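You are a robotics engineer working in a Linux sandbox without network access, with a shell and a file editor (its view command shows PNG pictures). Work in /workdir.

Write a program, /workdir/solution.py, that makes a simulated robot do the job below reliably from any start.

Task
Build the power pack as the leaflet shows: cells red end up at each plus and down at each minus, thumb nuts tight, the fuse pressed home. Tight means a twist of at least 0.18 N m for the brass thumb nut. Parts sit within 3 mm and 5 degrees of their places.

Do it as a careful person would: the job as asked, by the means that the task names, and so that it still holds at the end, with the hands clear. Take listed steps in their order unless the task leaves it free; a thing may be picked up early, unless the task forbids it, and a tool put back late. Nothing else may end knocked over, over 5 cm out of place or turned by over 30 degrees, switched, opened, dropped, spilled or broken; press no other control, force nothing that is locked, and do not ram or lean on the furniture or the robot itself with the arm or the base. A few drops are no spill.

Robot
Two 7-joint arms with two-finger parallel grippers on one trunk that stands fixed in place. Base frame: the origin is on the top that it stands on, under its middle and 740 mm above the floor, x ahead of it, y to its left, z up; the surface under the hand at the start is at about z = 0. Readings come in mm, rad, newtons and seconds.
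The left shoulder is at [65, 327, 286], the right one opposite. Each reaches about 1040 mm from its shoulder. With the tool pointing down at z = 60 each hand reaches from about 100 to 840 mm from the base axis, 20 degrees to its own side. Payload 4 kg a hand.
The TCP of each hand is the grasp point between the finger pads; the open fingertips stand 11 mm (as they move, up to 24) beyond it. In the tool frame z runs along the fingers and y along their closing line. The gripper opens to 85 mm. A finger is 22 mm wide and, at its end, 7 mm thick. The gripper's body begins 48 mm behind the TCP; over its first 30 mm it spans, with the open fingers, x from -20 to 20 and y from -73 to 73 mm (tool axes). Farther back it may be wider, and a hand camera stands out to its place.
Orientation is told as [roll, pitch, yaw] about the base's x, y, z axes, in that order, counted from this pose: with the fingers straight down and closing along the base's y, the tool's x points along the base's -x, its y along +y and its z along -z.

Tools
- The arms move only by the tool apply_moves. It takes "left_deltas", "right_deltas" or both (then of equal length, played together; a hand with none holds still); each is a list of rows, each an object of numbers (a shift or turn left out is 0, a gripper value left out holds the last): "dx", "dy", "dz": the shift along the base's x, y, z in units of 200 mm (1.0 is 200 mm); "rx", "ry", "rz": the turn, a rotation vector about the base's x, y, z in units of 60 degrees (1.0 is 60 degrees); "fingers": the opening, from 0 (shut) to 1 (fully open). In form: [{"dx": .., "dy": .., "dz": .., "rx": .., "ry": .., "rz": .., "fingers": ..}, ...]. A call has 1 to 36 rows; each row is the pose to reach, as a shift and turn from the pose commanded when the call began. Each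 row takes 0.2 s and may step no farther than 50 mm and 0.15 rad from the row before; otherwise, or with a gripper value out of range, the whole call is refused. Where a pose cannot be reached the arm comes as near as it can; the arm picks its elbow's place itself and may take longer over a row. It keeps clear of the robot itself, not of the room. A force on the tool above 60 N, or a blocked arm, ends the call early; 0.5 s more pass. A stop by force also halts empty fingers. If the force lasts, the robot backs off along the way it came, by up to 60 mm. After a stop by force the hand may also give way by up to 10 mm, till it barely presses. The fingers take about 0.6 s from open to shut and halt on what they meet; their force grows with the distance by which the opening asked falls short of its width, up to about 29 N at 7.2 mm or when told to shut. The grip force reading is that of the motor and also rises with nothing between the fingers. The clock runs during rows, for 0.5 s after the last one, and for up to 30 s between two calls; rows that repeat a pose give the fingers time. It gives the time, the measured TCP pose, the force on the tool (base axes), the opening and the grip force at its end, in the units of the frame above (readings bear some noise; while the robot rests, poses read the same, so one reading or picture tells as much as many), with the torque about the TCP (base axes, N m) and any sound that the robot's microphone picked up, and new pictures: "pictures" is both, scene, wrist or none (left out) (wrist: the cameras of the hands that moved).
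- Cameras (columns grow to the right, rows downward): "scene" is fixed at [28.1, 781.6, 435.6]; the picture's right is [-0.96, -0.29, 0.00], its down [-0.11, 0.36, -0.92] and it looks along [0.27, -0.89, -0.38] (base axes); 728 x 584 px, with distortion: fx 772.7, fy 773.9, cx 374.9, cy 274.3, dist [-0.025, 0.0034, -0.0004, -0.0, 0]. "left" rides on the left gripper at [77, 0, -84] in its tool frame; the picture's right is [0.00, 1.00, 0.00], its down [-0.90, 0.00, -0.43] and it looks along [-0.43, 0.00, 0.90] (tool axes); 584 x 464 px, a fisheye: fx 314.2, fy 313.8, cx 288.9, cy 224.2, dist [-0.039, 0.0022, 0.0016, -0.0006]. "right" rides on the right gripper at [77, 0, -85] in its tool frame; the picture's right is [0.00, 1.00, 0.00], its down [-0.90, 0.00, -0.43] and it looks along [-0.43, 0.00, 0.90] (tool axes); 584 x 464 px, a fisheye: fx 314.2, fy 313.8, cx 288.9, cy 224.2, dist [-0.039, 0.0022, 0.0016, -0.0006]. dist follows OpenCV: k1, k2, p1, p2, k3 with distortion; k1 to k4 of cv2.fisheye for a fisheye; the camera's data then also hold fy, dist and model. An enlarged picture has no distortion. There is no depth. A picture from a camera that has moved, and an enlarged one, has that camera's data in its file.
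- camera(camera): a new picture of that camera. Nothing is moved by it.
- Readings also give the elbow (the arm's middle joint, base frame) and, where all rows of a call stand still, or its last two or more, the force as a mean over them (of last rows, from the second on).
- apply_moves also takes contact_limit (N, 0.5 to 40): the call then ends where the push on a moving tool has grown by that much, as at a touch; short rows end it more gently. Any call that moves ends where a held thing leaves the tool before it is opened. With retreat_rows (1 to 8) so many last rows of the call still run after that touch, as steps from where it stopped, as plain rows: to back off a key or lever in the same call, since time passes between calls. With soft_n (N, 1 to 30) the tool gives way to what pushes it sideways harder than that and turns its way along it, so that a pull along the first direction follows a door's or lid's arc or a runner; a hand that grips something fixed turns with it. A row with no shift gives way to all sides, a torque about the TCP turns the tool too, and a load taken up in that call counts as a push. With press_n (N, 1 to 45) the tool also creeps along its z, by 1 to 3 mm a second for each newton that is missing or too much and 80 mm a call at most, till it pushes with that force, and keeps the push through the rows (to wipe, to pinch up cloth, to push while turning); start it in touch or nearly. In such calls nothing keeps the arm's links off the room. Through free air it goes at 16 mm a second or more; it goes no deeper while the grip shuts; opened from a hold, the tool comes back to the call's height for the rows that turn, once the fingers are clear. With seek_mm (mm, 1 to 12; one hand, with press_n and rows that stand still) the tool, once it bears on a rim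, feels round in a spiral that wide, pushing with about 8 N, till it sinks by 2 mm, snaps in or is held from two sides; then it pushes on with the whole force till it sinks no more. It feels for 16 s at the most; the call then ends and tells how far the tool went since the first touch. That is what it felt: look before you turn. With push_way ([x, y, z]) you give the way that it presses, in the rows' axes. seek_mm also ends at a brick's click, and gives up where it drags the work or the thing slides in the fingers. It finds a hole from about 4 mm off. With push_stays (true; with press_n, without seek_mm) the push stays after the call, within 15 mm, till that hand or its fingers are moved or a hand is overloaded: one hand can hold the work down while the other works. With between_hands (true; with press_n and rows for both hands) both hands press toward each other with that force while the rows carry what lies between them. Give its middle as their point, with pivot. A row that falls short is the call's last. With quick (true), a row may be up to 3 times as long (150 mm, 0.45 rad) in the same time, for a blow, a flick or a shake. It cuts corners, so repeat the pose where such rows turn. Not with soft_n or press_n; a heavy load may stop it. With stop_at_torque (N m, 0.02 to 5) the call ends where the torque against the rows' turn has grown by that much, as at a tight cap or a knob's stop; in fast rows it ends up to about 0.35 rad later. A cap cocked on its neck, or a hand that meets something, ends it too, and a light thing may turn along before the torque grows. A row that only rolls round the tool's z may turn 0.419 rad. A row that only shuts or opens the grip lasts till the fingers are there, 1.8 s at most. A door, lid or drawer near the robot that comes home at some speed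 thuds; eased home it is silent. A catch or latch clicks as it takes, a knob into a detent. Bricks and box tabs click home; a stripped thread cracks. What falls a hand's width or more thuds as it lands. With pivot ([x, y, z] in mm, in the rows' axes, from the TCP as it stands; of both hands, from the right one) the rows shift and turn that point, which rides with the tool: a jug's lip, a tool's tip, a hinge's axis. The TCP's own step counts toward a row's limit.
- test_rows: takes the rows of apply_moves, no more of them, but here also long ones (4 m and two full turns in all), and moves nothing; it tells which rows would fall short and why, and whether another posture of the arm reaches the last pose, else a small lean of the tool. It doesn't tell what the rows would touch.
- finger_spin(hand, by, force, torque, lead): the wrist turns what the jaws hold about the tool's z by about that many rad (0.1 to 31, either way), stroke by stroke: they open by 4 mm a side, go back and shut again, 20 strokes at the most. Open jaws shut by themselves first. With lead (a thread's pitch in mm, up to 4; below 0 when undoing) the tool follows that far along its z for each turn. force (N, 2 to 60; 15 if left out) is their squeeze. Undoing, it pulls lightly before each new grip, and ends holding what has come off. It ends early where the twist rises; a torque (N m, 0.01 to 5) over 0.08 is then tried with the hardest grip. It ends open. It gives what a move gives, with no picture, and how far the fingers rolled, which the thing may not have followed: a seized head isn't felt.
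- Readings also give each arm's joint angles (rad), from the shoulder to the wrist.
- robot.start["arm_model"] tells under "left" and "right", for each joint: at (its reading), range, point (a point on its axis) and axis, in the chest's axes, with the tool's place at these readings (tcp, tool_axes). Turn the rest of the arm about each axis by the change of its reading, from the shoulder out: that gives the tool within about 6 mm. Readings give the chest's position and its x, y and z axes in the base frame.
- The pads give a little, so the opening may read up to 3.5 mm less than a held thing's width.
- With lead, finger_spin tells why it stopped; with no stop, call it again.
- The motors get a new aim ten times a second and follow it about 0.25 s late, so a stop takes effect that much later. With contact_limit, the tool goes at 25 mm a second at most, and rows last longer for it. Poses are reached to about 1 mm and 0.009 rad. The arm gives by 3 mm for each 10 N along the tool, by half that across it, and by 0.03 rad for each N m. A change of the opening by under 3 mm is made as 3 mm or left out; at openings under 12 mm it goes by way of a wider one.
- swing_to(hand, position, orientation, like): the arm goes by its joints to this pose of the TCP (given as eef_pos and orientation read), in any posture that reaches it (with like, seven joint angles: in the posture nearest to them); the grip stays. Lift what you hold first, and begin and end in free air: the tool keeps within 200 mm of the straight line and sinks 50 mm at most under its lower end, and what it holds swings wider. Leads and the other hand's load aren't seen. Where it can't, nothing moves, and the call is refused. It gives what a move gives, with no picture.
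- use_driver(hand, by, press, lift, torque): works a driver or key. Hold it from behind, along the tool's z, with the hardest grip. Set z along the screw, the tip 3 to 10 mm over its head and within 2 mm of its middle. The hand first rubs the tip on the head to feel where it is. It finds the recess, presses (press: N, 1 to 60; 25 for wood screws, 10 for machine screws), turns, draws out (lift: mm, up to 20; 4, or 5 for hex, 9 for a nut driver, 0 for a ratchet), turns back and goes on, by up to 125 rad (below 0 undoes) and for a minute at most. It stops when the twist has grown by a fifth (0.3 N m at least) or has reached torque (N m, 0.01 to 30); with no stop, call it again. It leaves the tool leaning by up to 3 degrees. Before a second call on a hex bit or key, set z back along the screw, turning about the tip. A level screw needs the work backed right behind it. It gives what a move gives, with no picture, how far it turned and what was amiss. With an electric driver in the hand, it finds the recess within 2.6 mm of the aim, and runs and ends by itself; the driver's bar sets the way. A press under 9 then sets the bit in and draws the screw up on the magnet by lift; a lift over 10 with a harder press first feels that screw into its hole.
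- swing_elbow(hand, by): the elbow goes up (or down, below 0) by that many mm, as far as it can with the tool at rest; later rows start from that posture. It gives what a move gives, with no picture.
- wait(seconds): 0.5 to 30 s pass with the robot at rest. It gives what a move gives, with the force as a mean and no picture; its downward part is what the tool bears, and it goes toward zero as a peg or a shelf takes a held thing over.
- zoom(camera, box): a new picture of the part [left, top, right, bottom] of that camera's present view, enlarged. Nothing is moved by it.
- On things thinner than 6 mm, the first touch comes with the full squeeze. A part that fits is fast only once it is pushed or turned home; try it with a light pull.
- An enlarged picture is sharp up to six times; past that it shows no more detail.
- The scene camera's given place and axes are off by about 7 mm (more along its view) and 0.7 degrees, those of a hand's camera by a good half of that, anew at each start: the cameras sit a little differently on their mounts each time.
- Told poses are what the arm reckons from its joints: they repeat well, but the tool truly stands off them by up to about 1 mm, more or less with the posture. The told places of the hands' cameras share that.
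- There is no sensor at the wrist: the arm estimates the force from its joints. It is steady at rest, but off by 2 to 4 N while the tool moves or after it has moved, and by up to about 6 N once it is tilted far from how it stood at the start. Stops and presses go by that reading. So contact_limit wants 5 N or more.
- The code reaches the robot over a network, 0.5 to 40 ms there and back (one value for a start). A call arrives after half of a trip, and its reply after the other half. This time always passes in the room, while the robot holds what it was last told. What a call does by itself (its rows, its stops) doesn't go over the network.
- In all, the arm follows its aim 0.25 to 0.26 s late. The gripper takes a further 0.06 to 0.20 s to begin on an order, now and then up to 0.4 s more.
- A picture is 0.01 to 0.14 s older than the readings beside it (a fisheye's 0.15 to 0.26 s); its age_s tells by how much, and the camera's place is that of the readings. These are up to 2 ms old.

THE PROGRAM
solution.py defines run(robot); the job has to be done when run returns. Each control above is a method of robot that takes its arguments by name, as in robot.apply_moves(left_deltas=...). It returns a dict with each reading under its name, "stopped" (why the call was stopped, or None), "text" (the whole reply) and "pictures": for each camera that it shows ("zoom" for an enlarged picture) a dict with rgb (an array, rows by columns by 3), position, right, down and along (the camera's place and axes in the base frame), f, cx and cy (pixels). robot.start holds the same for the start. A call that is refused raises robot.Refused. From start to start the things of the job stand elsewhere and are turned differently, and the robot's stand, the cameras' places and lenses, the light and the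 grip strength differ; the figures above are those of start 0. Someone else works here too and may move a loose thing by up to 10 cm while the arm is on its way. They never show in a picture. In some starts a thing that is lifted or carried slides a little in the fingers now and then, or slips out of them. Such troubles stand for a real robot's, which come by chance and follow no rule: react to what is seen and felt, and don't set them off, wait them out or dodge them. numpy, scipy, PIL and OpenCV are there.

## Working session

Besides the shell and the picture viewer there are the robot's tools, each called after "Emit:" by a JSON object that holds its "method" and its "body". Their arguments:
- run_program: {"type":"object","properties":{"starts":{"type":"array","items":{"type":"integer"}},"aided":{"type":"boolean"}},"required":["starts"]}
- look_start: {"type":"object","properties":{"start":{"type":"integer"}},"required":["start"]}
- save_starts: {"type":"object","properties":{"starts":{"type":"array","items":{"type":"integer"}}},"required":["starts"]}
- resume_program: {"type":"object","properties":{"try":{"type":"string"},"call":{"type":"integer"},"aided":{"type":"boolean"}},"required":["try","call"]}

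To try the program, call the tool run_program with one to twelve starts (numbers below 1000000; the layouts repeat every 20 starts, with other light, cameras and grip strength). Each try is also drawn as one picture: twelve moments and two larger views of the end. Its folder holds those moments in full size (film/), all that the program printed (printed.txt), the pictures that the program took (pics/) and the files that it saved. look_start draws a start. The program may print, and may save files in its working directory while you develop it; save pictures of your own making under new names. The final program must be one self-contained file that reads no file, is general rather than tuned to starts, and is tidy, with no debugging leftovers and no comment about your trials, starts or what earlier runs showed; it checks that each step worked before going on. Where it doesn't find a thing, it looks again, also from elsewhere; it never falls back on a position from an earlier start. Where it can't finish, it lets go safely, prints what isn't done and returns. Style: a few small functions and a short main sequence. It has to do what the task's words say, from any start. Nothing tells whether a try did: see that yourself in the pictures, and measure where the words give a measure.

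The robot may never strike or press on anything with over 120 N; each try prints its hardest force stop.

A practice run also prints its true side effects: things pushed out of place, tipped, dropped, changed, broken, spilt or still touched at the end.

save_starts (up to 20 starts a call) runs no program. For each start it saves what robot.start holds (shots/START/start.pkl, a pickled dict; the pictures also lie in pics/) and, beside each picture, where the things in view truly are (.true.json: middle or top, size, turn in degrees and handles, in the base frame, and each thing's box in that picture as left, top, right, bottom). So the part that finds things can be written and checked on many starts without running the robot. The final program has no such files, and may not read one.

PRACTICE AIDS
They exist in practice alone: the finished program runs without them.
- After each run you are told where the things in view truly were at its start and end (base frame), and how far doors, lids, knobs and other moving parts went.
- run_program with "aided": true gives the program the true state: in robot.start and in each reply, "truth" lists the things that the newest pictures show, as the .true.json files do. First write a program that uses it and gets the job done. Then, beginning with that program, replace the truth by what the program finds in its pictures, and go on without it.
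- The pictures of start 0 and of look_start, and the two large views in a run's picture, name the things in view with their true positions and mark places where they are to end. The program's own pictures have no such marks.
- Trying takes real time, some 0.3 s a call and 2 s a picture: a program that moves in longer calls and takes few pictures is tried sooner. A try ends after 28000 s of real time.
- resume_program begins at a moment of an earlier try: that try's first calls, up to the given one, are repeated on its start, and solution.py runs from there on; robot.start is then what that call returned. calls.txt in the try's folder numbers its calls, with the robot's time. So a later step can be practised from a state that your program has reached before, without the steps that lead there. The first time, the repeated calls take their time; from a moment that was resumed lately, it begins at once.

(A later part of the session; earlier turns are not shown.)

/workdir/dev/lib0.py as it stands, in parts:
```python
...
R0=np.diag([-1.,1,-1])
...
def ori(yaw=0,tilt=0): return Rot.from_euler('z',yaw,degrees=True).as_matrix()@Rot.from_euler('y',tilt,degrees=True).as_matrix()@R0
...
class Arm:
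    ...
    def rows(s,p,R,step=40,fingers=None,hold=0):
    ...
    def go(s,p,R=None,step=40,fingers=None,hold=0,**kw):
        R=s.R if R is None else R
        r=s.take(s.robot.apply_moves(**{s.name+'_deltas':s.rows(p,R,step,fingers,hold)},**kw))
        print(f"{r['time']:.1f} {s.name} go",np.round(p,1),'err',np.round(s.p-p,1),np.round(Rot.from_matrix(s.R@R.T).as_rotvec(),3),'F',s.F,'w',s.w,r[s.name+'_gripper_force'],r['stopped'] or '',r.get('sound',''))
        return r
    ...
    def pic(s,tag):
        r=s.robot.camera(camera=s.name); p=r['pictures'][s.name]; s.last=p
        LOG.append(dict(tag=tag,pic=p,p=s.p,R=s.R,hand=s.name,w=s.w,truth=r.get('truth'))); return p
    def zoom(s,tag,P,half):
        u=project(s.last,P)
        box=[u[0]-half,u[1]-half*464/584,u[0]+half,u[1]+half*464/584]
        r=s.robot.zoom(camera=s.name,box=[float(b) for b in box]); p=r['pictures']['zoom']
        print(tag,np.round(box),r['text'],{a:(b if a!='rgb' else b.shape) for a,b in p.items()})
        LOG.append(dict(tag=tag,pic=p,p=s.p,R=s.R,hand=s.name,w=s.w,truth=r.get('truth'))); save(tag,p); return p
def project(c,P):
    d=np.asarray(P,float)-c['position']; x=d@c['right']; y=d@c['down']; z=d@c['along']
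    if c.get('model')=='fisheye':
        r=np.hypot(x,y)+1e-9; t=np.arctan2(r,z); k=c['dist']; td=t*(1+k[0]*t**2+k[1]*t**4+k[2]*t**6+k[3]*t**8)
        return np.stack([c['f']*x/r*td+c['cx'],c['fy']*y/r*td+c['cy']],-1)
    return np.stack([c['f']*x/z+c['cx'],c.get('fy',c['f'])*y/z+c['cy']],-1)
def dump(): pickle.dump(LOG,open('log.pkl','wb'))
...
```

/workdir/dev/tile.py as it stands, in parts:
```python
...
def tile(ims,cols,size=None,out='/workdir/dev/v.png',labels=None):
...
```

View /workdir/dev/v.png

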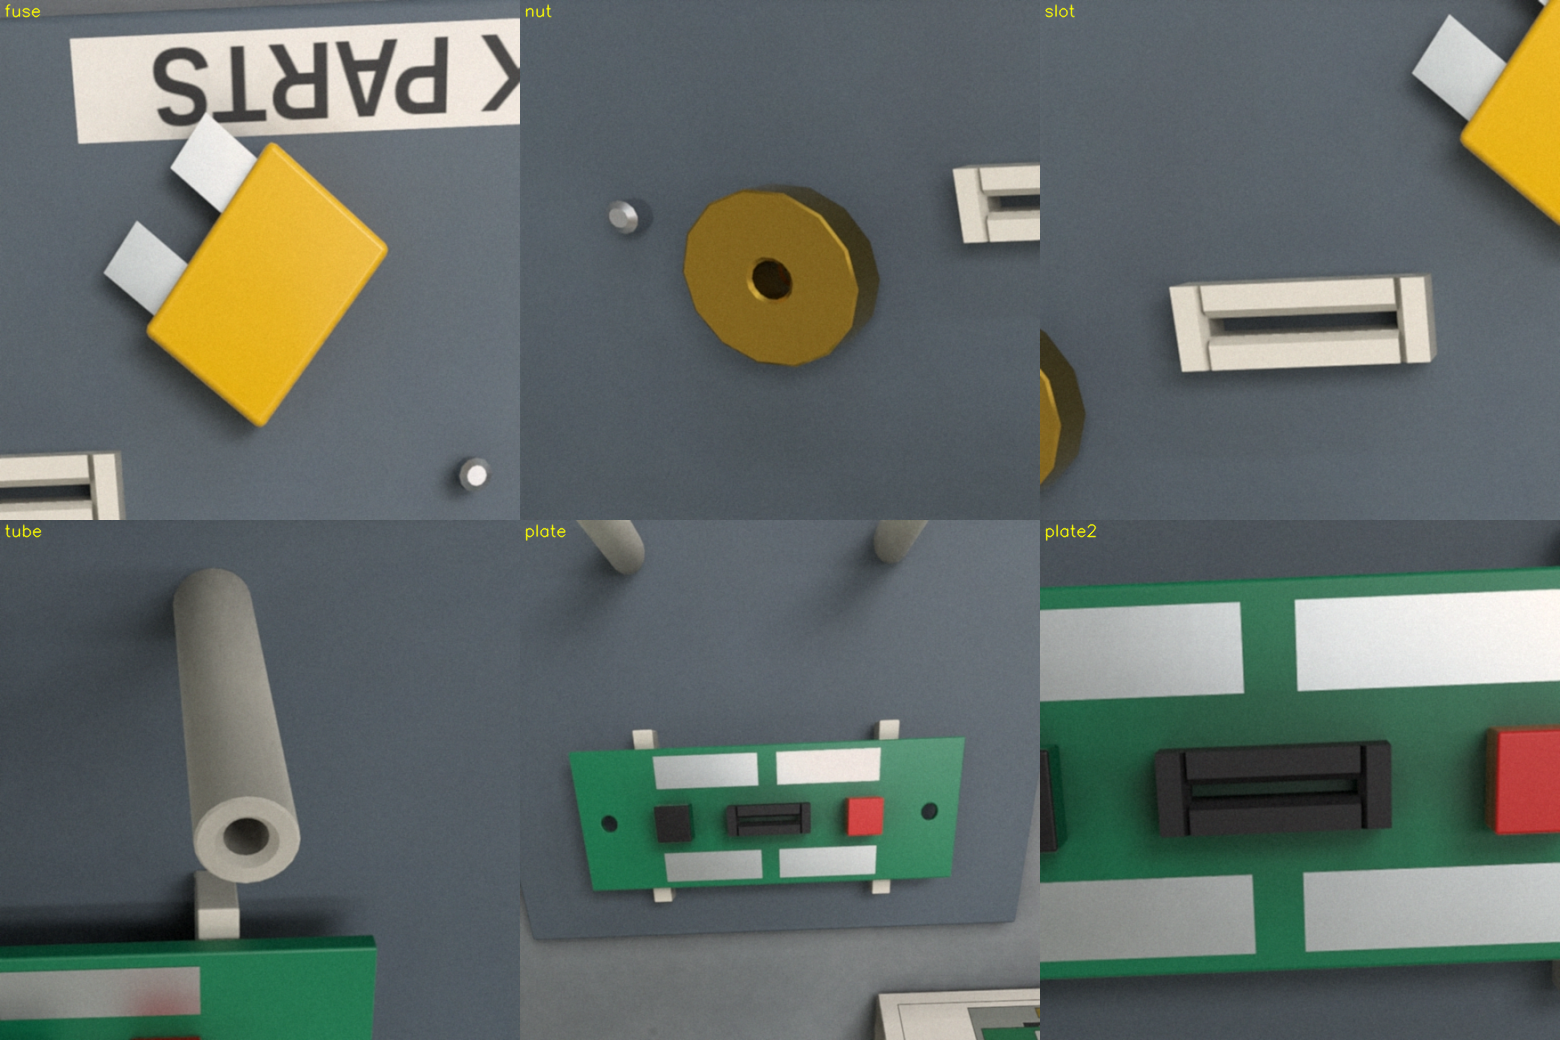

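```bash
cd /workdir; python3 - <<'E'
s=open('dev/lib0.py').read()
s=s.replace("        print(tag,np.round(box),r['text'],{a:(b if a!='rgb' else b.shape) for a,b in p.items()})\n","")
s=s.replace("r['stopped'] or '',r.get('sound',''))","r['stopped'] or '',r.get('sound',''),r[s.name+'_joint angles'])")
s=s.replace("""    def zoom(s,tag,P,half):
        u=project(s.last,P)
        box=[u[0]-half,u[1]-half*464/584,u[0]+half,u[1]+half*464/584]
""","""    def cam(s):
        c=dict(s.robot.start['pictures'][s.name]); p0=np.array(s.robot.start[s.name+'_eef_pos']); R=Rot.from_euler('xyz',s.robot.start[s.name+'_orientation']).as_matrix()@R0
        T=s.R@R.T
        c['position']=s.p+T@(c['position']-p0)
        for k in ('right','down','along'): c[k]=T@c[k]
        return c
    def look(s,P,dist,yaw,elev):
        "camera looks at P from dist, at elevation elev"
        R=ori(yaw,-(64.5-elev)); along=R@np.array([-0.43,0,0.903]); c=np.array(P)-along*dist
        return s.go(c-R@np.array([77,0,-84]),R,hold=2)
    def zoom(s,tag,P,half):
        u=project(s.cam(),P)
        box=[max(0,u[0]-half),max(0,u[1]-half),min(583,u[0]+half),min(463,u[1]+half)]
""")
open('dev/lib0.py','w').write(s)
E
cat dev/lib0.py > solution.py; cat >> solution.py <<'E'
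def run(robot):
    L=Arm(robot,'left'); Rr=Arm(robot,'right')
    Rr.go([350,-330,280],ori())
    C=np.array([367,-23,20.])
    L.go([367,-23,250],ori()); 
    r=robot.test_rows(left_deltas=L.rows([367,-23,150],ori(-120),step=4000)); print({k:v for k,v in r.items() if k!='truth'})
    r=robot.test_rows(left_deltas=[dict(dz=-0.2)]); print({k:v for k,v in r.items() if k!='truth'})
    r=robot.test_rows(left_deltas=[dict(dz=-0.2),dict(dx=-1.5,dz=-0.8)]); print({k:v for k,v in r.items() if k!='truth'})
    r=robot.test_rows(left_deltas=[dict(dz=-0.2),dict(rz=-3.)]); print({k:v for k,v in r.items() if k!='truth'})
    k=0
    for z,yaw in [(150,0),(150,60),(150,120),(150,180),(150,240),(200,120),(200,0)]:
        if k==6: L.go([367,-23,200],ori(60))
        L.go([367,-23,z],ori(yaw),hold=2); L.zoom(f'ch{k}',C,110); k+=1
    for yaw,elev in [(20,40),(-30,40),(20,85)]:
        L.look(C+[0,0,20],260,yaw,elev); L.zoom(f'ch{k}',C+[0,0,20],110); k+=1
    L.look(C+[0,0,50],230,20,25)
    a=np.radians(-69); d=np.array([np.cos(a),np.sin(a),0])
    L.zoom('stud0',C+d*68+[0,0,55],49)
    k=0
    for yaw,elev in [(0,85),(-60,35),(-100,35),(60,45)]:
        P=[402,230,41]
        L.look(P,230,yaw,elev); L.zoom(f'cellp{k}',P,60); L.zoom(f'cellm{k}',[402,300,41],60); k+=1
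    L.go([350,330,280],ori())
    k=0
    for yaw,elev in [(0,85),(0,40),(70,35),(-90,50)]:
        P=[430,-266,25]
        Rr.look(P,250,yaw,elev); Rr.zoom(f'plate{k}',P,110); Rr.zoom(f'plateb{k}',P,49); Rr.zoom(f'tube{k}',[335,-316,42],65); k+=1
    k=0
    for yaw,elev in [(-90,85),(-90,45),(-150,45),(-180,35)]:
        P=[225,-285,15]
        Rr.look(P,230 if elev>40 else 300,yaw,elev); Rr.zoom(f'nut{k}',[236,-316,16],49); Rr.zoom(f'fuse{k}',[210,-264,13],49); k+=1
    dump()
E
```

```text
(no output)
```

Emit:
{"method": "run_program", "body": {"starts": [8]}}

```text
start 8: the program ran to its end; ended at 72 s after 70 calls; force stops 0; side effects: none; picture: runs/005_start8/film.png
truly, at the start (base frame, mm): power pack chassis middle [367.0, -23.0, 45.0], turned -69.0 degrees; pack cell middle [224.0, 274.0, 41.0], turned 28.0 degrees; pack cell middle [258.0, 218.0, 41.0], turned -85.0 degrees; pack cell middle [302.0, 292.0, 41.0], turned -85.0 degrees; pack cell middle [307.0, 222.0, 41.0], turned -85.0 degrees; pack cell middle [352.0, 296.0, 41.0], turned -85.0 degrees; pack cell middle [357.0, 226.0, 41.0], turned -85.0 degrees; pack cell middle [402.0, 300.0, 41.0], turned -85.0 degrees; pack cell middle [407.0, 230.0, 41.0], turned -85.0 degrees; contact plate middle [430.0, -266.0, 28.0], turned -90.0 degrees; spacer tube middle [335.0, -216.0, 42.0], turned -90.0 degrees; spacer tube middle [335.0, -316.0, 42.0], turned -90.0 degrees; brass thumb nut middle [228.0, -156.0, 16.0], turned -133.0 degrees; brass thumb nut middle [236.0, -316.0, 16.0], turned -100.0 degrees; yellow fuse middle [210.0, -264.0, 13.0], turned -142.0 degrees; power pack leaflet middle [602.0, 20.0, 133.0], turned -90.0 degrees
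truly, at the end (base frame, mm): power pack chassis middle [367.0, -23.0, 45.0], turned -69.0 degrees; pack cell middle [224.0, 274.0, 41.0], turned 28.0 degrees; pack cell middle [258.0, 218.0, 41.0], turned -85.0 degrees; pack cell middle [302.0, 292.0, 41.0], turned -85.0 degrees; pack cell middle [307.0, 222.0, 41.0], turned -85.0 degrees; pack cell middle [352.0, 296.0, 41.0], turned -85.0 degrees; pack cell middle [357.0, 226.0, 41.0], turned -85.0 degrees; pack cell middle [402.0, 300.0, 41.0], turned -85.0 degrees; pack cell middle [407.0, 230.0, 41.0], turned -85.0 degrees; contact plate middle [430.0, -266.0, 28.0], turned -90.0 degrees; spacer tube middle [335.0, -216.0, 42.0], turned -90.0 degrees; spacer tube middle [335.0, -316.0, 42.0], turned -90.0 degrees; brass thumb nut middle [228.0, -156.0, 16.0], turned -133.0 degrees; brass thumb nut middle [236.0, -316.0, 16.0], turned -100.0 degrees; yellow fuse middle [210.0, -264.0, 13.0], turned -142.0 degrees; pack parts board middle [335.0, -266.0, 14.0], turned -90.0 degrees
] [0.002 0.    0.004] F [-0.4  1.   0.3] w 85.3 0.1   [1.23, 0.199, 0.117, 2.316, 0.679, 0.346, 1.93]
32.2 left go [386.  -16.1 193.4] err [ 0.1  0.9 -0. ] [-0.005  0.    -0.001] F [-0.3  0.6 -0.7] w 85.3 0.1   [0.581, 0.628, -0.066, 1.415, -0.271, 1.306, 2.255]
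34.8 left go [277.2 -55.7 151.5] err [ 0.4 -0.4  0.3] [-0.  0. -0.] F [0.  0.6 0.7] w 85.3 0.1   [1.792, 0.653, 0.445, 1.805, 0.515, 0.942, 1.03]
37.9 left go [424.8 230.  164.5] err [-0.7  0.2  0.1] [-0.005 -0.002  0.007] F [-0.7 -0.6  1.7] w 85.3 0.0   [-0.056, 0.614, -0.403, 1.616, 0.115, 1.293, 2.765]
41.0 left go [362.  299.3 137.9] err [ 0.6 -0.2 -0.3] [ 0.002 -0.008  0.003] F [0.2 0.9 0.7] w 85.3 0.1   [-1.312, 1.206, -1.787, 2.407, 1.215, 0.925, 3.065]
43.0 left go [415.9 308.8 137.9] err [-32.3  -7.    0.1] [0.005 0.    0.41 ] F [-0.5  1.1  0.7] w 85.3 0.0   [-0.766, 1.927, -2.56, 2.225, 1.271, 2.049, 3.06]
47.7 left go [371.  176.4 150.3] err [-0.1  0.3  0.3] [0.001 0.004 0.001] F [-0.2  1.1 -0.3] w 85.3 0.0   [-0.096, 0.846, -1.384, 2.032, 1.063, 1.457, 0.337]
49.9 left go [350 330 280] err [-0.3 -0.2 -0.3] [-0.007 -0.007 -0.005] F [-0.2  0.   0.2] w 85.3 0.0   [-0.846, 1.112, -2.218, 1.941, 0.871, 1.913, 1.766]
52.0 right go [ 451.1 -266.   168.5] err [0.4 0.  0. ] [-0.005  0.002 -0.   ] F [-1.2  0.7  1.1] w 85.3 0.1   [-0.379, 0.806, -0.918, 1.517, 0.459, 1.45, 2.531]
54.1 right go [ 343.5 -266.   141.3] err [ 6.3 -0.2  2.1] [0.005 0.047 0.005] F [ 0.2  1.  -1.4] w 85.3 0.0   [-0.564, 0.176, -0.991, 2.532, 1.103, 0.318, 1.724]
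58.5 right go [ 397.  -356.5  133.4] err [-2.7  5.6  0.3] [-0.008  0.003 -0.068] F [-1.3  1.5  0.6] w 85.3 0.1   [-0.909, 1.934, -2.545, 2.215, 1.314, 2.049, 3.056]
63.6 right go [ 430.  -201.   154.6] err [0.3 0.3 0.5] [-0.004 -0.007  0.002] F [-1.  1.  0.] w 85.3 0.1   [-0.248, 0.96, -1.407, 1.805, 1.037, 1.557, 0.141]
66.8 right go [ 225.  -307.8  138.5] err [ 0.3 -0.4 -0.3] [0.003 0.    0.003] F [-0.6  0.4  0.6] w 85.3 0.0   [-1.436, 1.084, -1.925, 2.532, 0.831, 1.04, 0.518]
67.6 right go [ 225.  -223.1  124.3] err [  0.4 -85.   14. ] [0.701 0.001 0.003] F [-0.7  0.4  0.6] w 85.3 0.2   [-1.436, 1.084, -1.925, 2.532, 0.833, 1.04, 0.518]
70.4 right go [ 278.6 -254.   124.3] err [-0.1  0.2  0.1] [-0.    -0.003 -0.002] F [-0.7 -0.2  1.4] w 85.3 0.0   [-0.333, 0.621, -1.026, 2.142, 0.532, 1.087, -0.525]
72.2 right go [ 362.3 -285.   152.1] err [-0.6 -0.8  0.3] [0.006 0.002 0.   ] F [-0.9 -0.1  1.6] w 85.3 0.0   [-0.449, 0.766, -0.878, 1.735, 0.363, 1.398, -0.572]
```

```bash
cd /workdir; cut -c1-420 runs/005*/printed.txt
```

```text
2.9 right go [ 350 -330  280] err [-0.7 -0.1 -0.2] [0.001 0.    0.   ] F [-0.4  2.2  0. ] w 85.3 0.1   [-1.285, 0.093, -1.344, 1.932, 0.096, 1.19, 3.049]
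4.6 left go [367 -23 250] err [ 0.1 -0.2 -0.3] [0.005 0.    0.002] F [0.4 1.2 1. ] w 85.3 0.1   [0.501, 0.489, -0.552, 1.484, 0.265, 1.248, 2.054]
{'stopped': None, 'text': 'left hand would fall short: row 14, 15 (row 14: joint 6, 7 at its end (1 is at the shoulder); short by 4.0 mm and 0.087 rad; another posture of the arm reaches the last pose)', 'left hand would fall short': 'row 14, 15 (row 14: joint 6, 7 at its end (1 is at the shoulder); short by 4.0 mm and 0.087 rad; another posture of the arm reaches the last pose)', 'pictures': {}}
{'stopped': None, 'text': 'every row is in reach', 'every row is in reach': '', 'pictures': {}}
{'stopped': None, 'text': "left hand would fall short: row 2 (row 2: the arm would meet the robot's body; short by 22.0 mm and 0.0 rad; no clear posture reaches the last pose from here; it does with the tool turned by [0.0, 0.262, 0.0] rad about the base axes)", 'left hand would fall short': "row 2 (row 2: the arm would meet the robot's body; short by 22.0 mm and 0.0 rad; no clear posture reaches the last pose from h
{'stopped': None, 'text': 'left hand would fall short: row 2 (row 2: joint 6, 7 at its end (1 is at the shoulder); short by 17.0 mm and 1.326 rad; another posture of the arm reaches the last pose)', 'left hand would fall short': 'row 2 (row 2: joint 6, 7 at its end (1 is at the shoulder); short by 17.0 mm and 1.326 rad; another posture of the arm reaches the last pose)', 'pictures': {}}
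6.2 left go [367 -23 150] err [ 0.1 -0.2  0.4] [-0.003  0.002 -0.007] F [-1.  -0.2  0.4] w 85.3 0.1   [0.515, 0.6, -0.518, 1.66, 0.342, 0.972, 1.995]
8.8 left go [367 -23 150] err [0.4 0.3 0.1] [ 0.001 -0.     0.006] F [-0.6  0.   1. ] w 85.3 0.0   [0.702, 0.553, -0.227, 1.667, 0.148, 0.939, 1.107]
11.3 left go [367 -23 150] err [-0.7 -0.2 -0.4] [0.003 0.002 0.002] F [-0.4 -0.1  0.7] w 85.3 0.1   [0.873, 0.539, 0.03, 1.672, -0.019, 0.934, 0.209]
13.9 left go [367 -23 150] err [ 0.7 -0.2  0.5] [ 0.005  0.002 -0.004] F [0.1 0.6 0. ] w 85.3 0.0   [1.061, 0.55, 0.316, 1.672, -0.197, 0.955, -0.672]
16.5 left go [367 -23 150] err [-0.8  0.6 -0.6] [ 0.002 -0.005  0.   ] F [-1.5 -0.2 -0.5] w 85.3 0.1   [1.248, 0.583, 0.6, 1.695, -0.379, 0.981, -1.557]
20.4 left go [367 -23 200] err [ 0.7 -0.2  0.3] [-0.003  0.004  0.002] F [-1.5  0.6  0.8] w 85.3 0.2   [0.899, 0.475, 0.075, 1.595, -0.045, 1.075, 0.236]
22.6 left go [367 -23 200] err [0.3 0.2 0.1] [-0.005 -0.005  0.002] F [-0.6 -0.7  0.5] w 85.3 0.1   [0.742, 0.478, -0.162, 1.6, 0.087, 1.063, 1.164]
25.1 left go [367 -23 200] err [-0.6  0.1  0. ] [ 0.002 -0.005 -0.007] F [-0.7  0.8 -0.9] w 85.3 0.1   [0.567, 0.515, -0.44, 1.588, 0.244, 1.089, 2.077]
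27.0 left go [278.5 -55.2 162.8] err [ 0.3 -0.4  0.6] [ 0.    -0.     0.002] F [-0.4 -0.1 -0.1] w 85.3 0.1   [1.522, 0.513, 0.257, 1.792, 0.382, 0.92, 1.251]
29.4 left go [285.4  24.1 162.8] err [-0.4 -0.4 -0.8] [0.002 0.    0.004] F [-0.4  1.   0.3] w 85.3 0.1   [1.23, 0.199, 0.117, 2.316, 0.679, 0.346, 1.93]
32.2 left go [386.  -16.1 193.4] err [ 0.1  0.9 -0. ] [-0.005  0.    -0.001] F [-0.3  0.6 -0.7] w 85.3 0.1   [0.581, 0.628, -0.066, 1.415, -0.271, 1.306, 2.255]
34.8 left go [277.2 -55.7 151.5] err [ 0.4 -0.4  0.3] [-0.  0. -0.] F [0.  0.6 0.7] w 85.3 0.1   [1.792, 0.653, 0.445, 1.805, 0.515, 0.942, 1.03]
37.9 left go [424.8 230.  164.5] err [-0.7  0.2  0.1] [-0.005 -0.002  0.007] F [-0.7 -0.6  1.7] w 85.3 0.0   [-0.056, 0.614, -0.403, 1.616, 0.115, 1.293, 2.765]
41.0 left go [362.  299.3 137.9] err [ 0.6 -0.2 -0.3] [ 0.002 -0.008  0.003] F [0.2 0.9 0.7] w 85.3 0.1   [-1.312, 1.206, -1.787, 2.407, 1.215, 0.925, 3.065]
43.0 left go [415.9 308.8 137.9] err [-32.3  -7.    0.1] [0.005 0.    0.41 ] F [-0.5  1.1  0.7] w 85.3 0.0   [-0.766, 1.927, -2.56, 2.225, 1.271, 2.049, 3.06]
47.7 left go [371.  176.4 150.3] err [-0.1  0.3  0.3] [0.001 0.004 0.001] F [-0.2  1.1 -0.3] w 85.3 0.0   [-0.096, 0.846, -1.384, 2.032, 1.063, 1.457, 0.337]
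49.9 left go [350 330 280] err [-0.3 -0.2 -0.3] [-0.007 -0.007 -0.005] F [-0.2  0.   0.2] w 85.3 0.0   [-0.846, 1.112, -2.218, 1.941, 0.871, 1.913, 1.766]
52.0 right go [ 451.1 -266.   168.5] err [0.4 0.  0. ] [-0.005  0.002 -0.   ] F [-1.2  0.7  1.1] w 85.3 0.1   [-0.379, 0.806, -0.918, 1.517, 0.459, 1.45, 2.531]
54.1 right go [ 343.5 -266.   141.3] err [ 6.3 -0.2  2.1] [0.005 0.047 0.005] F [ 0.2  1.  -1.4] w 85.3 0.0   [-0.564, 0.176, -0.991, 2.532, 1.103, 0.318, 1.724]
58.5 right go [ 397.  -356.5  133.4] err [-2.7  5.6  0.3] [-0.008  0.003 -0.068] F [-1.3  1.5  0.6] w 85.3 0.1   [-0.909, 1.934, -2.545, 2.215, 1.314, 2.049, 3.056]
63.6 right go [ 430.  -201.   154.6] err [0.3 0.3 0.5] [-0.004 -0.007  0.002] F [-1.  1.  0.] w 85.3 0.1   [-0.248, 0.96, -1.407, 1.805, 1.037, 1.557, 0.141]
66.8 right go [ 225.  -307.8  138.5] err [ 0.3 -0.4 -0.3] [0.003 0.    0.003] F [-0.6  0.4  0.6] w 85.3 0.0   [-1.436, 1.084, -1.925, 2.532, 0.831, 1.04, 0.518]
67.6 right go [ 225.  -223.1  124.3] err [  0.4 -85.   14. ] [0.701 0.001 0.003] F [-0.7  0.4  0.6] w 85.3 0.2   [-1.436, 1.084, -1.925, 2.532, 0.833, 1.04, 0.518]
70.4 right go [ 278.6 -254.   124.3] err [-0.1  0.2  0.1] [-0.    -0.003 -0.002] F [-0.7 -0.2  1.4] w 85.3 0.0   [-0.333, 0.621, -1.026, 2.142, 0.532, 1.087, -0.525]
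72.2 right go [ 362.3 -285.   152.1] err [-0.6 -0.8  0.3] [0.006 0.002 0.   ] F [-0.9 -0.1  1.6] w 85.3 0.0   [-0.449, 0.766, -0.878, 1.735, 0.363, 1.398, -0.572]
```

```bash
cd /workdir; cat > dev/vis0.py <<'E'
import numpy as np, cv2, pickle
from scipy.spatial.transform import Rotation as Rot
from scipy import ndimage
def unit(v):
    v=np.asarray(v,float); return v/np.linalg.norm(v,axis=-1,keepdims=True)
LIGHT,DARK=unit([1,1,1]),unit([-1,-1,-1])
RED,MAGENTA,GREEN,YELLOW,WARM=unit([2,-1,-1]),unit([1,-2,1]),unit([-1,2,-1]),unit([1,1,-2]),unit([1,0,-1])
UP=np.array([0,0,1.])
def ring(d,z,x=0,y=0,n=32,ph=0):
    a=np.arange(n)*2*np.pi/n+ph; return np.c_[x+d/2*np.cos(a),y+d/2*np.sin(a),np.full(n,z)]
def rod(d,z0,z1,x=0,y=0,n=32,ph=0): return np.vstack([ring(d,z0,x,y,n,ph),ring(d,z1,x,y,n,ph)])
def rect(a,b,z,x=0,y=0): return np.array([[x+i*a/2,y+j*b/2,z] for i,j in ((-1,-1),(1,-1),(1,1),(-1,1))],float)
def block(a,b,z0,z1,x=0,y=0): return np.vstack([rect(a,b,z0,x,y),rect(a,b,z1,x,y)])
class View:
    def __init__(s,pic,mount=np.zeros(6)):
        s.pic=pic; s.rgb=pic['rgb'].astype(np.float32); s.f=pic['f']; s.set(mount)
    def set(s,m):
        A=np.array([s.pic[k] for k in('right','down','along')]).T
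        s.pos=s.pic['position']+A@m[:3]; s.A=A@Rot.from_rotvec(m[3:6]).as_matrix(); s.f=s.pic['f']*(1+(m[6] if len(m)>6 else 0))
    def project(s,P):
        d=(P-s.pos)@s.A
        return d[...,:2]/d[...,2:]*s.f+[s.pic['cx'],s.pic['cy']]
def match(v,pieces,reach,step=2.0,thr=4):
    """pieces: (V,colour,facing)"""
    I,J,T,W,K=[],[],[],[],[]; o=0
    for k,(V,w,face) in enumerate(pieces):
        if face is None or unit(v.pos-V.mean(0))@face[0]>face[1]:
            h=cv2.convexHull(v.project(V).astype(np.float32),returnPoints=False).ravel()
            for i,j in zip(h,np.roll(h,-1)):
                n=max(1,int(np.linalg.norm(V[i]-V[j])/step))
                for t in (np.arange(n)+.5)/n: I.append(o+i);J.append(o+j);T.append(t);W.append(w);K.append(k)
        o+=len(V)
    V=np.vstack([p[0] for p in pieces]); I,J,T,W,K=map(np.array,(I,J,T,W,K))
    P=V[I]*(1-T[:,None])+V[J]*T[:,None]; u=v.project(P); t=unit(v.project(V[J])-v.project(V[I])); n=np.c_[t[:,1],-t[:,0]]
    mm=np.median((P-v.pos)@v.A[:,2])/v.f
    m=int(reach/mm)+4; s=np.arange(-m,m+1.)
    prof=0
    for q in(-1.5,0,1.5):
        g=(u[:,None]+n[:,None]*s[None,:,None]+t[:,None]*q).astype(np.float32)
        prof=prof+cv2.remap(v.rgb,g[...,0],g[...,1],cv2.INTER_LINEAR,borderMode=cv2.BORDER_REPLICATE)/3
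    d=-ndimage.gaussian_filter1d(np.einsum('nsc,nc->ns',prof,W),1.0,axis=1,order=1)
    b=np.argmax((d*np.exp(-.5*(s*mm/reach)**2))[:,2:-2],1)+2; r=np.arange(len(b))
    d0,d1,d2=d[r,b-1],d[r,b],d[r,b+1]
    off=s[b]+np.clip(.5*(d0-d2)/np.minimum(d0-2*d1+d2,-1e-6),-1,1)
    H,Wd=v.rgb.shape[:2]; ok=(d1>thr)&(u[:,0]>3)&(u[:,1]>3)&(u[:,0]<Wd-4)&(u[:,1]<H-4)
    return dict(I=I[ok],J=J[ok],T=T[ok,None],n=n[ok],g=(u+n*off[:,None])[ok],mm=mm,K=K[ok],all=u,d=d1[ok])
def resid(v,V,m):
    return np.sum((v.project(V[m['I']]*(1-m['T'])+V[m['J']]*m['T'])-m['g'])*m['n'],1)*m['mm']
def bundle(pics,model,par,free,sig,reaches=(5,3,2,1,.6,.6),verbose=True):
    """model(par,k)->pieces in world for pic k; par dict; mount in par['m0'..'m6']"""
    views=[View(p) for p in pics]; x0=np.array([par[k] for k in free],float); x=x0.copy(); S=np.array([sig.get(k,20) for k in free])
    def P(x): q=dict(par); q.update(zip(free,x)); return q
    def setm(q):
        for v in views: v.set(np.array([q.get(f'm{i}',0) for i in range(7)]))
    for reach in reaches:
        q=P(x); setm(q); M=[match(v,model(q,k),reach) for k,v in enumerate(views)]
        def F(x):
            q=P(x); setm(q); return np.concatenate([resid(v,np.vstack([p[0] for p in model(q,k)]),M[k]) for k,v in enumerate(views)])
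        r=F(x); Jm=np.array([(F(x+np.eye(len(x))[i]*1e-4)-r)/1e-4 for i in range(len(x))]).T; dx=np.zeros(len(x))
        for it in range(8):
            w=1/(1+((r+Jm@dx)/(reach/4))**2)**2/.3**2
            dx=-np.linalg.solve(Jm.T@(Jm*w[:,None])+np.diag(1/S**2),Jm.T@(w*r)+(x-x0)/S**2)
        x=x+dx
    r=F(x); q=P(x)
    if verbose:
        o=0
        print('per view',end=' ')
        for m in M:
            e=r[o:o+len(m['I'])]; o+=len(e); print(f"{len(e)}/{len(m['all'])}:{np.median(abs(e)):.2f}",end=' ')
        print(); print({k:round(float(q[k]),4 if k[0]=='m' and k[1:].isdigit() else 2) for k in free})
    return q,views,M
def draw(v,m):
    im=v.pic['rgb'][:,:,::-1].copy()
    for u in m['all']: cv2.circle(im,tuple(int(a*16) for a in u),12,(0,255,0),-1,cv2.LINE_AA,4)
    return im
def place(pieces,R,t): return [(V@R.T+t,w,None if f is None else (R@f[0],f[1])) for V,w,f in pieces]
def Rz(d): return Rot.from_euler('z',d,degrees=True).as_matrix()
E
cat > dev/geo1.py <<'E'
from vis0 import *; from tile import tile
LOG=pickle.load(open('/workdir/runs/005_start8/log.pkl','rb'))
pics=[l['pic'] for l in LOG if l['tag'].startswith('ch')]
par=dict(x=367,y=-23,z=0,yaw=-69,bl=100,bw=64,bz=24,pz=3,pitch=24,row=18.5,ll=20,lw=13,cd=10,cz=4,pl=170,pw=90)
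def model(q,k):
    p=[(block(q['bl'],q['bw'],q['pz'],q['bz']),DARK,None)]
    for i in range(4):
        p.append((rect(q['ll'],q['lw'],q['bz'],(i-1.5)*q['pitch']),LIGHT if i%2 else RED,(UP,0)))
        for s in(-1,1): p.append((ring(q['cd'],q['cz'],(i-1.5)*q['pitch'],s*q['row'],n=16),LIGHT,(UP,.95)))
    p.append((rect(q['pl'],q['pw'],q['pz']),LIGHT,(UP,0)))
    return place(p,Rz(q['yaw']),[q['x'],q['y'],q['z']])
M=[f'm{i}' for i in range(6)]; par.update({m:0 for m in M+['m6']}); sig={'m0':4,'m1':4,'m2':4,'m3':.01,'m4':.01,'m5':.01,'m6':.01}
q,v,m=bundle(pics,model,par,['x','y','yaw']+M,sig,(8,6,5,4,3))
q,v,m=bundle(pics,model,q,[k for k in par if k not in('z','m6','pz')],sig,(4,3,2,2,1,1,.6,.6))
q,v,m=bundle(pics,model,q,[k for k in par if k not in('z',)],sig,(1,.6,.6))
pickle.dump(q,open('q1.pkl','wb'))
tile([draw(v[i],m[i]) for i in (0,2,7,9)],4,440)
E
cd dev; time python3 geo1.py
```

```text
per view 606/613:0.32 596/597:0.28 594/613:0.32 611/613:0.28 592/597:0.27 641/645:0.36 628/629:0.34 508/565:1.11 511/565:0.66 673/673:0.62 
{'x': 367.63, 'y': -24.16, 'yaw': -68.83, 'm0': -4.0047, 'm1': -3.5216, 'm2': -3.1531, 'm3': -0.013, 'm4': -0.007, 'm5': -0.0023}
per view 617/626:0.05 607/610:0.05 624/642:0.07 620/626:0.07 606/610:0.09 656/658:0.15 636/642:0.05 509/578:0.56 510/578:0.37 681/684:0.07 
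{'x': 367.6, 'y': -24.26, 'yaw': -68.62, 'bl': 104.84, 'bw': 64.32, 'bz': 26.06, 'pitch': 25.25, 'row': 18.19, 'll': 20.71, 'lw': 12.43, 'cd': 10.42, 'cz': 6.68, 'pl': 171.03, 'pw': 90.04, 'm0': -3.9893, 'm1': -2.0592, 'm2': -4.6331, 'm3': -0.0092, 'm4': -0.0063, 'm5': -0.0061}
per view 608/618:0.07 599/602:0.04 617/634:0.07 613/618:0.08 598/602:0.05 648/650:0.16 629/634:0.05 503/570:0.08 506/570:0.28 673/676:0.04 
{'x': 367.61, 'y': -24.25, 'yaw': -68.6, 'bl': 103.69, 'bw': 63.63, 'bz': 27.11, 'pz': 4.36, 'pitch': 24.99, 'row': 18.0, 'll': 20.55, 'lw': 12.29, 'cd': 10.31, 'cz': 8.04, 'pl': 169.11, 'pw': 89.09, 'm0': -3.836, 'm1': -1.545, 'm2': -2.7178, 'm3': -0.008, 'm4': -0.0067, 'm5': -0.0068, 'm6': -0.0009}
real	0m2.845s
user	0m3.630s
sys	0m0.319s
```

View /workdir/dev/v.png

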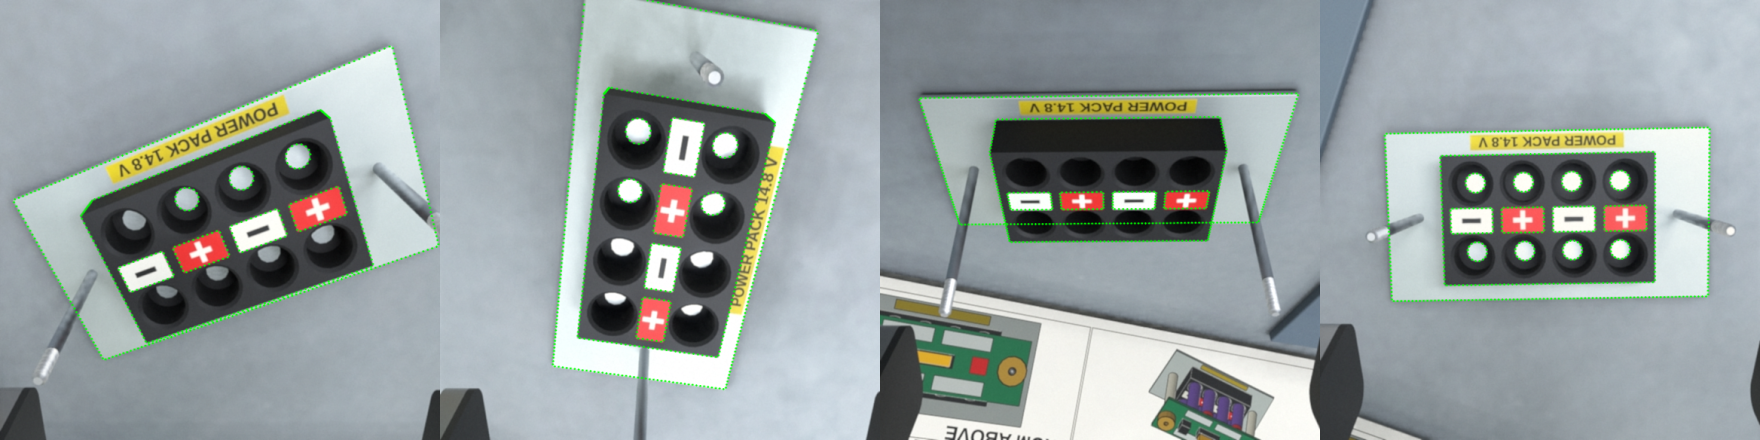

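```bash
cd /workdir; cat > dev/geo2.py <<'E'
from vis0 import *; from tile import tile
LOG=pickle.load(open('/workdir/runs/005_start8/log.pkl','rb'))
def get(p): return [l['pic'] for l in LOG if l['tag'][:-1]==p]
M=[f'm{i}' for i in range(6)]; sig={'m0':4,'m1':4,'m2':4,'m3':.01,'m4':.01,'m5':.01,'m6':.01}
q=pickle.load(open('q1.pkl','rb')); q.update(sx=68,sd=6,td=3.5,sz=89,m6=0,sz1=87.5)
def model(q,k):
    p=[(block(q['bl'],q['bw'],q['pz'],q['bz']),DARK,None)]
    for i in range(4):
        p.append((rect(q['ll'],q['lw'],q['bz'],(i-1.5)*q['pitch']),LIGHT if i%2 else RED,(UP,0)))
        for s in(-1,1): p.append((ring(q['cd'],q['cz'],(i-1.5)*q['pitch'],s*q['row'],n=16),LIGHT,(UP,.97)))
    for s in(-1,1):
        p.append((ring(q['td'],q['sz'],s*q['sx'],n=16),LIGHT,(UP,.8)))
        p.append((rod(q['sd'],8,60,s*q['sx'],n=16),DARK,None))
    return place(p,Rz(q['yaw']),[q['x'],q['y'],q['z']])
pics=get('ch')
q,v,m=bundle(pics,model,q,['sx','sd','td','sz'],sig,(3,2,2,1,1))
q,v,m=bundle(pics,model,q,'x y yaw bl bw bz pz pitch row ll lw cd cz sx sd td sz'.split()+M,dict(sig,pz=.01),(1,1,.6,.6))
ims=[draw(v[i],m[i]) for i in (9,)]
st=get('stud')[0]; V=View(st,np.array([q[k] for k in M])); im=st['rgb'][:,:,::-1].copy()
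for z in (70,75,80,85,89):
    for u in V.project(place([(ring(6,z,q['sx']),0,None)],Rz(q['yaw']),[q['x'],q['y'],0])[0][0]): cv2.circle(im,tuple(int(a*16) for a in u),8,(0,255,0),-1,cv2.LINE_AA,4)
ims.append(im)
mq={k:q[k] for k in M}
for tag,P,red in(('cellp',(402,230),1),('cellm',(402,300),0)):
    c=dict(mq,x=407 if red else 402,y=P[1],d=18,z1=73,z0=24,dd=8 if red else 13,zd=73,zb=64,db=18)
    def cm(q,k):
        p=[(rod(q['d'],q['z0'],q['z1']),MAGENTA,None),(ring(q['dd'],q['zd']),-MAGENTA,(UP,0))]
        if red: p.append((rod(q['db'],q['zb'],q['z1']),WARM,None))
        return place(p,np.eye(3),[q['x'],q['y'],0])
    c,v,m=bundle(get(tag),cm,c,'x y d z1 dd zd zb db'.split(),sig,(3,2,2,1,1,.6))
    ims.append(draw(v[1],m[1]))
# right arm
c=dict({k:0 for k in M},x=430,y=-266,yaw=-90,L=160,W=56,z0=20,z1=24,hx=68,hd=7,px=25,py=18,pl=42,pw=12,tx=38,tw=14,tz=36,hl=34,hw=12,hz=32)
def pm(q,k):
    p=[(block(q['L'],q['W'],q['z0'],q['z1']),GREEN,None),(block(q['tw'],q['tw'],q['z1'],q['tz'],-q['tx']),RED,None),(block(q['tw'],q['tw'],q['z1'],q['tz'],q['tx']),-GREEN,None),(block(q['hl'],q['hw'],q['z1'],q['hz']),-GREEN,None)]
    for s in(-1,1):
        p.append((ring(q['hd'],q['z1'],s*q['hx']),-GREEN,(UP,.8)))
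        for t in(-1,1): p.append((rect(q['pl'],q['pw'],q['z1'],s*q['px'],t*q['py']),LIGHT,(UP,0)))
    return place(p,Rz(q['yaw']),[q['x'],q['y'],0])
pics=get('plate')+get('plateb')
c,v,m=bundle(pics,pm,c,['x','y','yaw']+M,sig,(8,6,5,4,3))
c,v,m=bundle(pics,pm,c,[k for k in c if k!='tz'],sig,(4,3,3,2,2,1,1,.6,.6))
ims+= [draw(v[1],m[1]),draw(v[6],m[6])]
mq={k:c[k] for k in M}
c=dict(mq,x=335,y=-316,d=13.5,z0=8,z1=77,hd=6)
c,v,m=bundle(get('tube'),lambda q,k:place([(rod(q['d'],q['z0'],q['z1']),WARM,None),(ring(q['hd'],q['z1']),DARK,(UP,.5))],np.eye(3),[q['x'],q['y'],0]),c,'x y d z0 z1 hd'.split(),sig,(3,2,2,1,1,.6))
ims.append(draw(v[1],m[1]))
c=dict(mq,x=236,y=-316,d=26,z0=8,z1=20,hd=6,yaw=-100)
c,v,m=bundle(get('nut'),lambda q,k:place([(rod(q['d'],q['z0'],q['z1'],n=14),YELLOW,None),(ring(q['hd'],q['z1']),DARK,(UP,.5))],Rz(q['yaw']),[q['x'],q['y'],0]),c,'x y d z0 z1 hd yaw'.split(),sig,(3,2,2,1,1,.6))
ims.append(draw(v[3],m[3]))
c=dict(mq,x=210,y=-264,w=29,h=20,z0=8,z1=17,yaw=-142,bw=8,bl=10,bx=7,bz=13)
best=None
def fm(q,k): return place([(block(q['w'],q['h'],q['z0'],q['z1']),YELLOW,None)]+[(rect(q['bw'],q['bl'],q['bz'],s*q['bx'],-q['h']/2-q['bl']/2),-YELLOW*0+LIGHT,None) for s in(-1,1)],Rz(q['yaw']),[q['x'],q['y'],0])
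for yaw in(-142,38):
  c['yaw']=yaw
  c2,v,m=bundle(get('fuse'),fm,c,'x y yaw'.split(),sig,(6,5,3,2))
  c2,v,m=bundle(get('fuse'),fm,c2,'x y w h z0 z1 yaw bw bl bx bz'.split(),sig,(3,2,2,1,1,.6))
  ims.append(draw(v[3],m[3]))
tile(ims,5,390)
E
cd dev; time python3 geo2.py
```

```text
per view 439/462:0.09 476/478:0.06 488/494:0.08 441/462:0.08 491/494:0.07 524/526:0.26 510/510:0.06 439/446:0.06 409/446:0.30 584/584:0.04 
{'sx': 67.89, 'sd': 4.88, 'td': 2.92, 'sz': 89.84}
per view 441/466:0.08 479/482:0.04 492/498:0.07 442/466:0.05 492/498:0.06 528/530:0.30 509/514:0.05 441/450:0.06 401/450:0.33 588/588:0.04 
{'x': 367.67, 'y': -24.3, 'yaw': -68.66, 'bl': 103.59, 'bw': 63.52, 'bz': 27.29, 'pz': 4.36, 'pitch': 24.97, 'row': 17.98, 'll': 20.49, 'lw': 12.28, 'cd': 10.3, 'cz': 8.19, 'sx': 67.9, 'sd': 4.86, 'td': 2.95, 'sz': 89.83, 'm0': -3.8293, 'm1': -1.558, 'm2': -2.7905, 'm3': -0.0082, 'm4': -0.007, 'm5': -0.0059}
per view 124/150:0.20 138/150:0.08 140/150:0.13 129/150:0.05 
{'x': 407.04, 'y': 229.47, 'd': 18.07, 'z1': 72.43, 'dd': 7.78, 'zd': 73.6, 'zb': 65.47, 'db': 18.04}
per view 84/112:0.13 93/112:0.04 91/112:0.04 101/112:0.06 
{'x': 401.47, 'y': 299.01, 'd': 18.05, 'z1': 73.04, 'dd': 13.17, 'zd': 74.02, 'zb': 64.0, 'db': 18.0}
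per view 614/615:0.27 524/555:0.57 536/555:0.46 582/587:0.24 340/615:0.79 309/555:0.60 439/555:0.38 433/587:0.24 
{'x': 428.53, 'y': -265.26, 'yaw': -89.57, 'm0': -0.2239, 'm1': -4.3176, 'm2': -9.3001, 'm3': -0.0006, 'm4': 0.0028, 'm5': -0.005}
per view 646/652:0.05 531/592:0.29 570/592:0.34 619/624:0.06 348/652:0.04 291/592:0.05 457/592:0.13 463/624:0.05 
{'m0': 1.0307, 'm1': -4.5771, 'm2': -20.4833, 'm3': -0.0013, 'm4': -0.0014, 'm5': -0.0026, 'x': 428.63, 'y': -265.47, 'yaw': -89.8, 'L': 166.76, 'W': 58.17, 'z0': 19.7, 'z1': 23.98, 'hx': 70.91, 'hd': 6.96, 'px': 26.11, 'py': 19.85, 'pl': 44.08, 'pw': 12.63, 'tx': 40.79, 'tw': 14.54, 'hl': 35.74, 'hw': 11.98, 'hz': 34.21}
per view 113/132:0.14 111/132:0.11 104/132:0.63 53/132:0.08 
{'x': 330.01, 'y': -317.31, 'd': 14.6, 'z0': 8.56, 'z1': 77.57, 'hd': 5.21}
per view 84/84:0.13 84/84:0.10 79/84:0.25 84/84:0.07 
{'x': 234.94, 'y': -316.47, 'd': 27.1, 'z0': 12.14, 'z1': 22.64, 'hd': 5.78, 'yaw': -87.44}
per view 28/87:0.92 28/87:0.72 22/87:0.29 27/87:0.18 
{'x': 208.92, 'y': -265.44, 'yaw': -143.03}
per view 57/96:0.06 57/96:0.06 46/96:0.30 46/96:0.15 
{'x': 207.7, 'y': -263.29, 'w': 30.42, 'h': 9.18, 'z0': 8.62, 'z1': 16.73, 'yaw': -141.94, 'bw': 14.29, 'bl': 12.51, 'bx': 7.9, 'bz': 17.04}
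per view 85/86:0.57 85/86:0.70 85/86:0.77 78/86:0.36 
{'x': 203.92, 'y': -259.42, 'yaw': 36.98}
per view 88/88:0.13 88/88:0.03 83/88:0.34 79/88:0.27 
{'x': 203.78, 'y': -258.42, 'w': 30.38, 'h': 21.74, 'z0': 8.53, 'z1': 16.08, 'yaw': 38.07, 'bw': 8.46, 'bl': 9.65, 'bx': 8.36, 'bz': 12.88}
real	0m3.347s
user	0m4.315s
sys	0m0.222s
```

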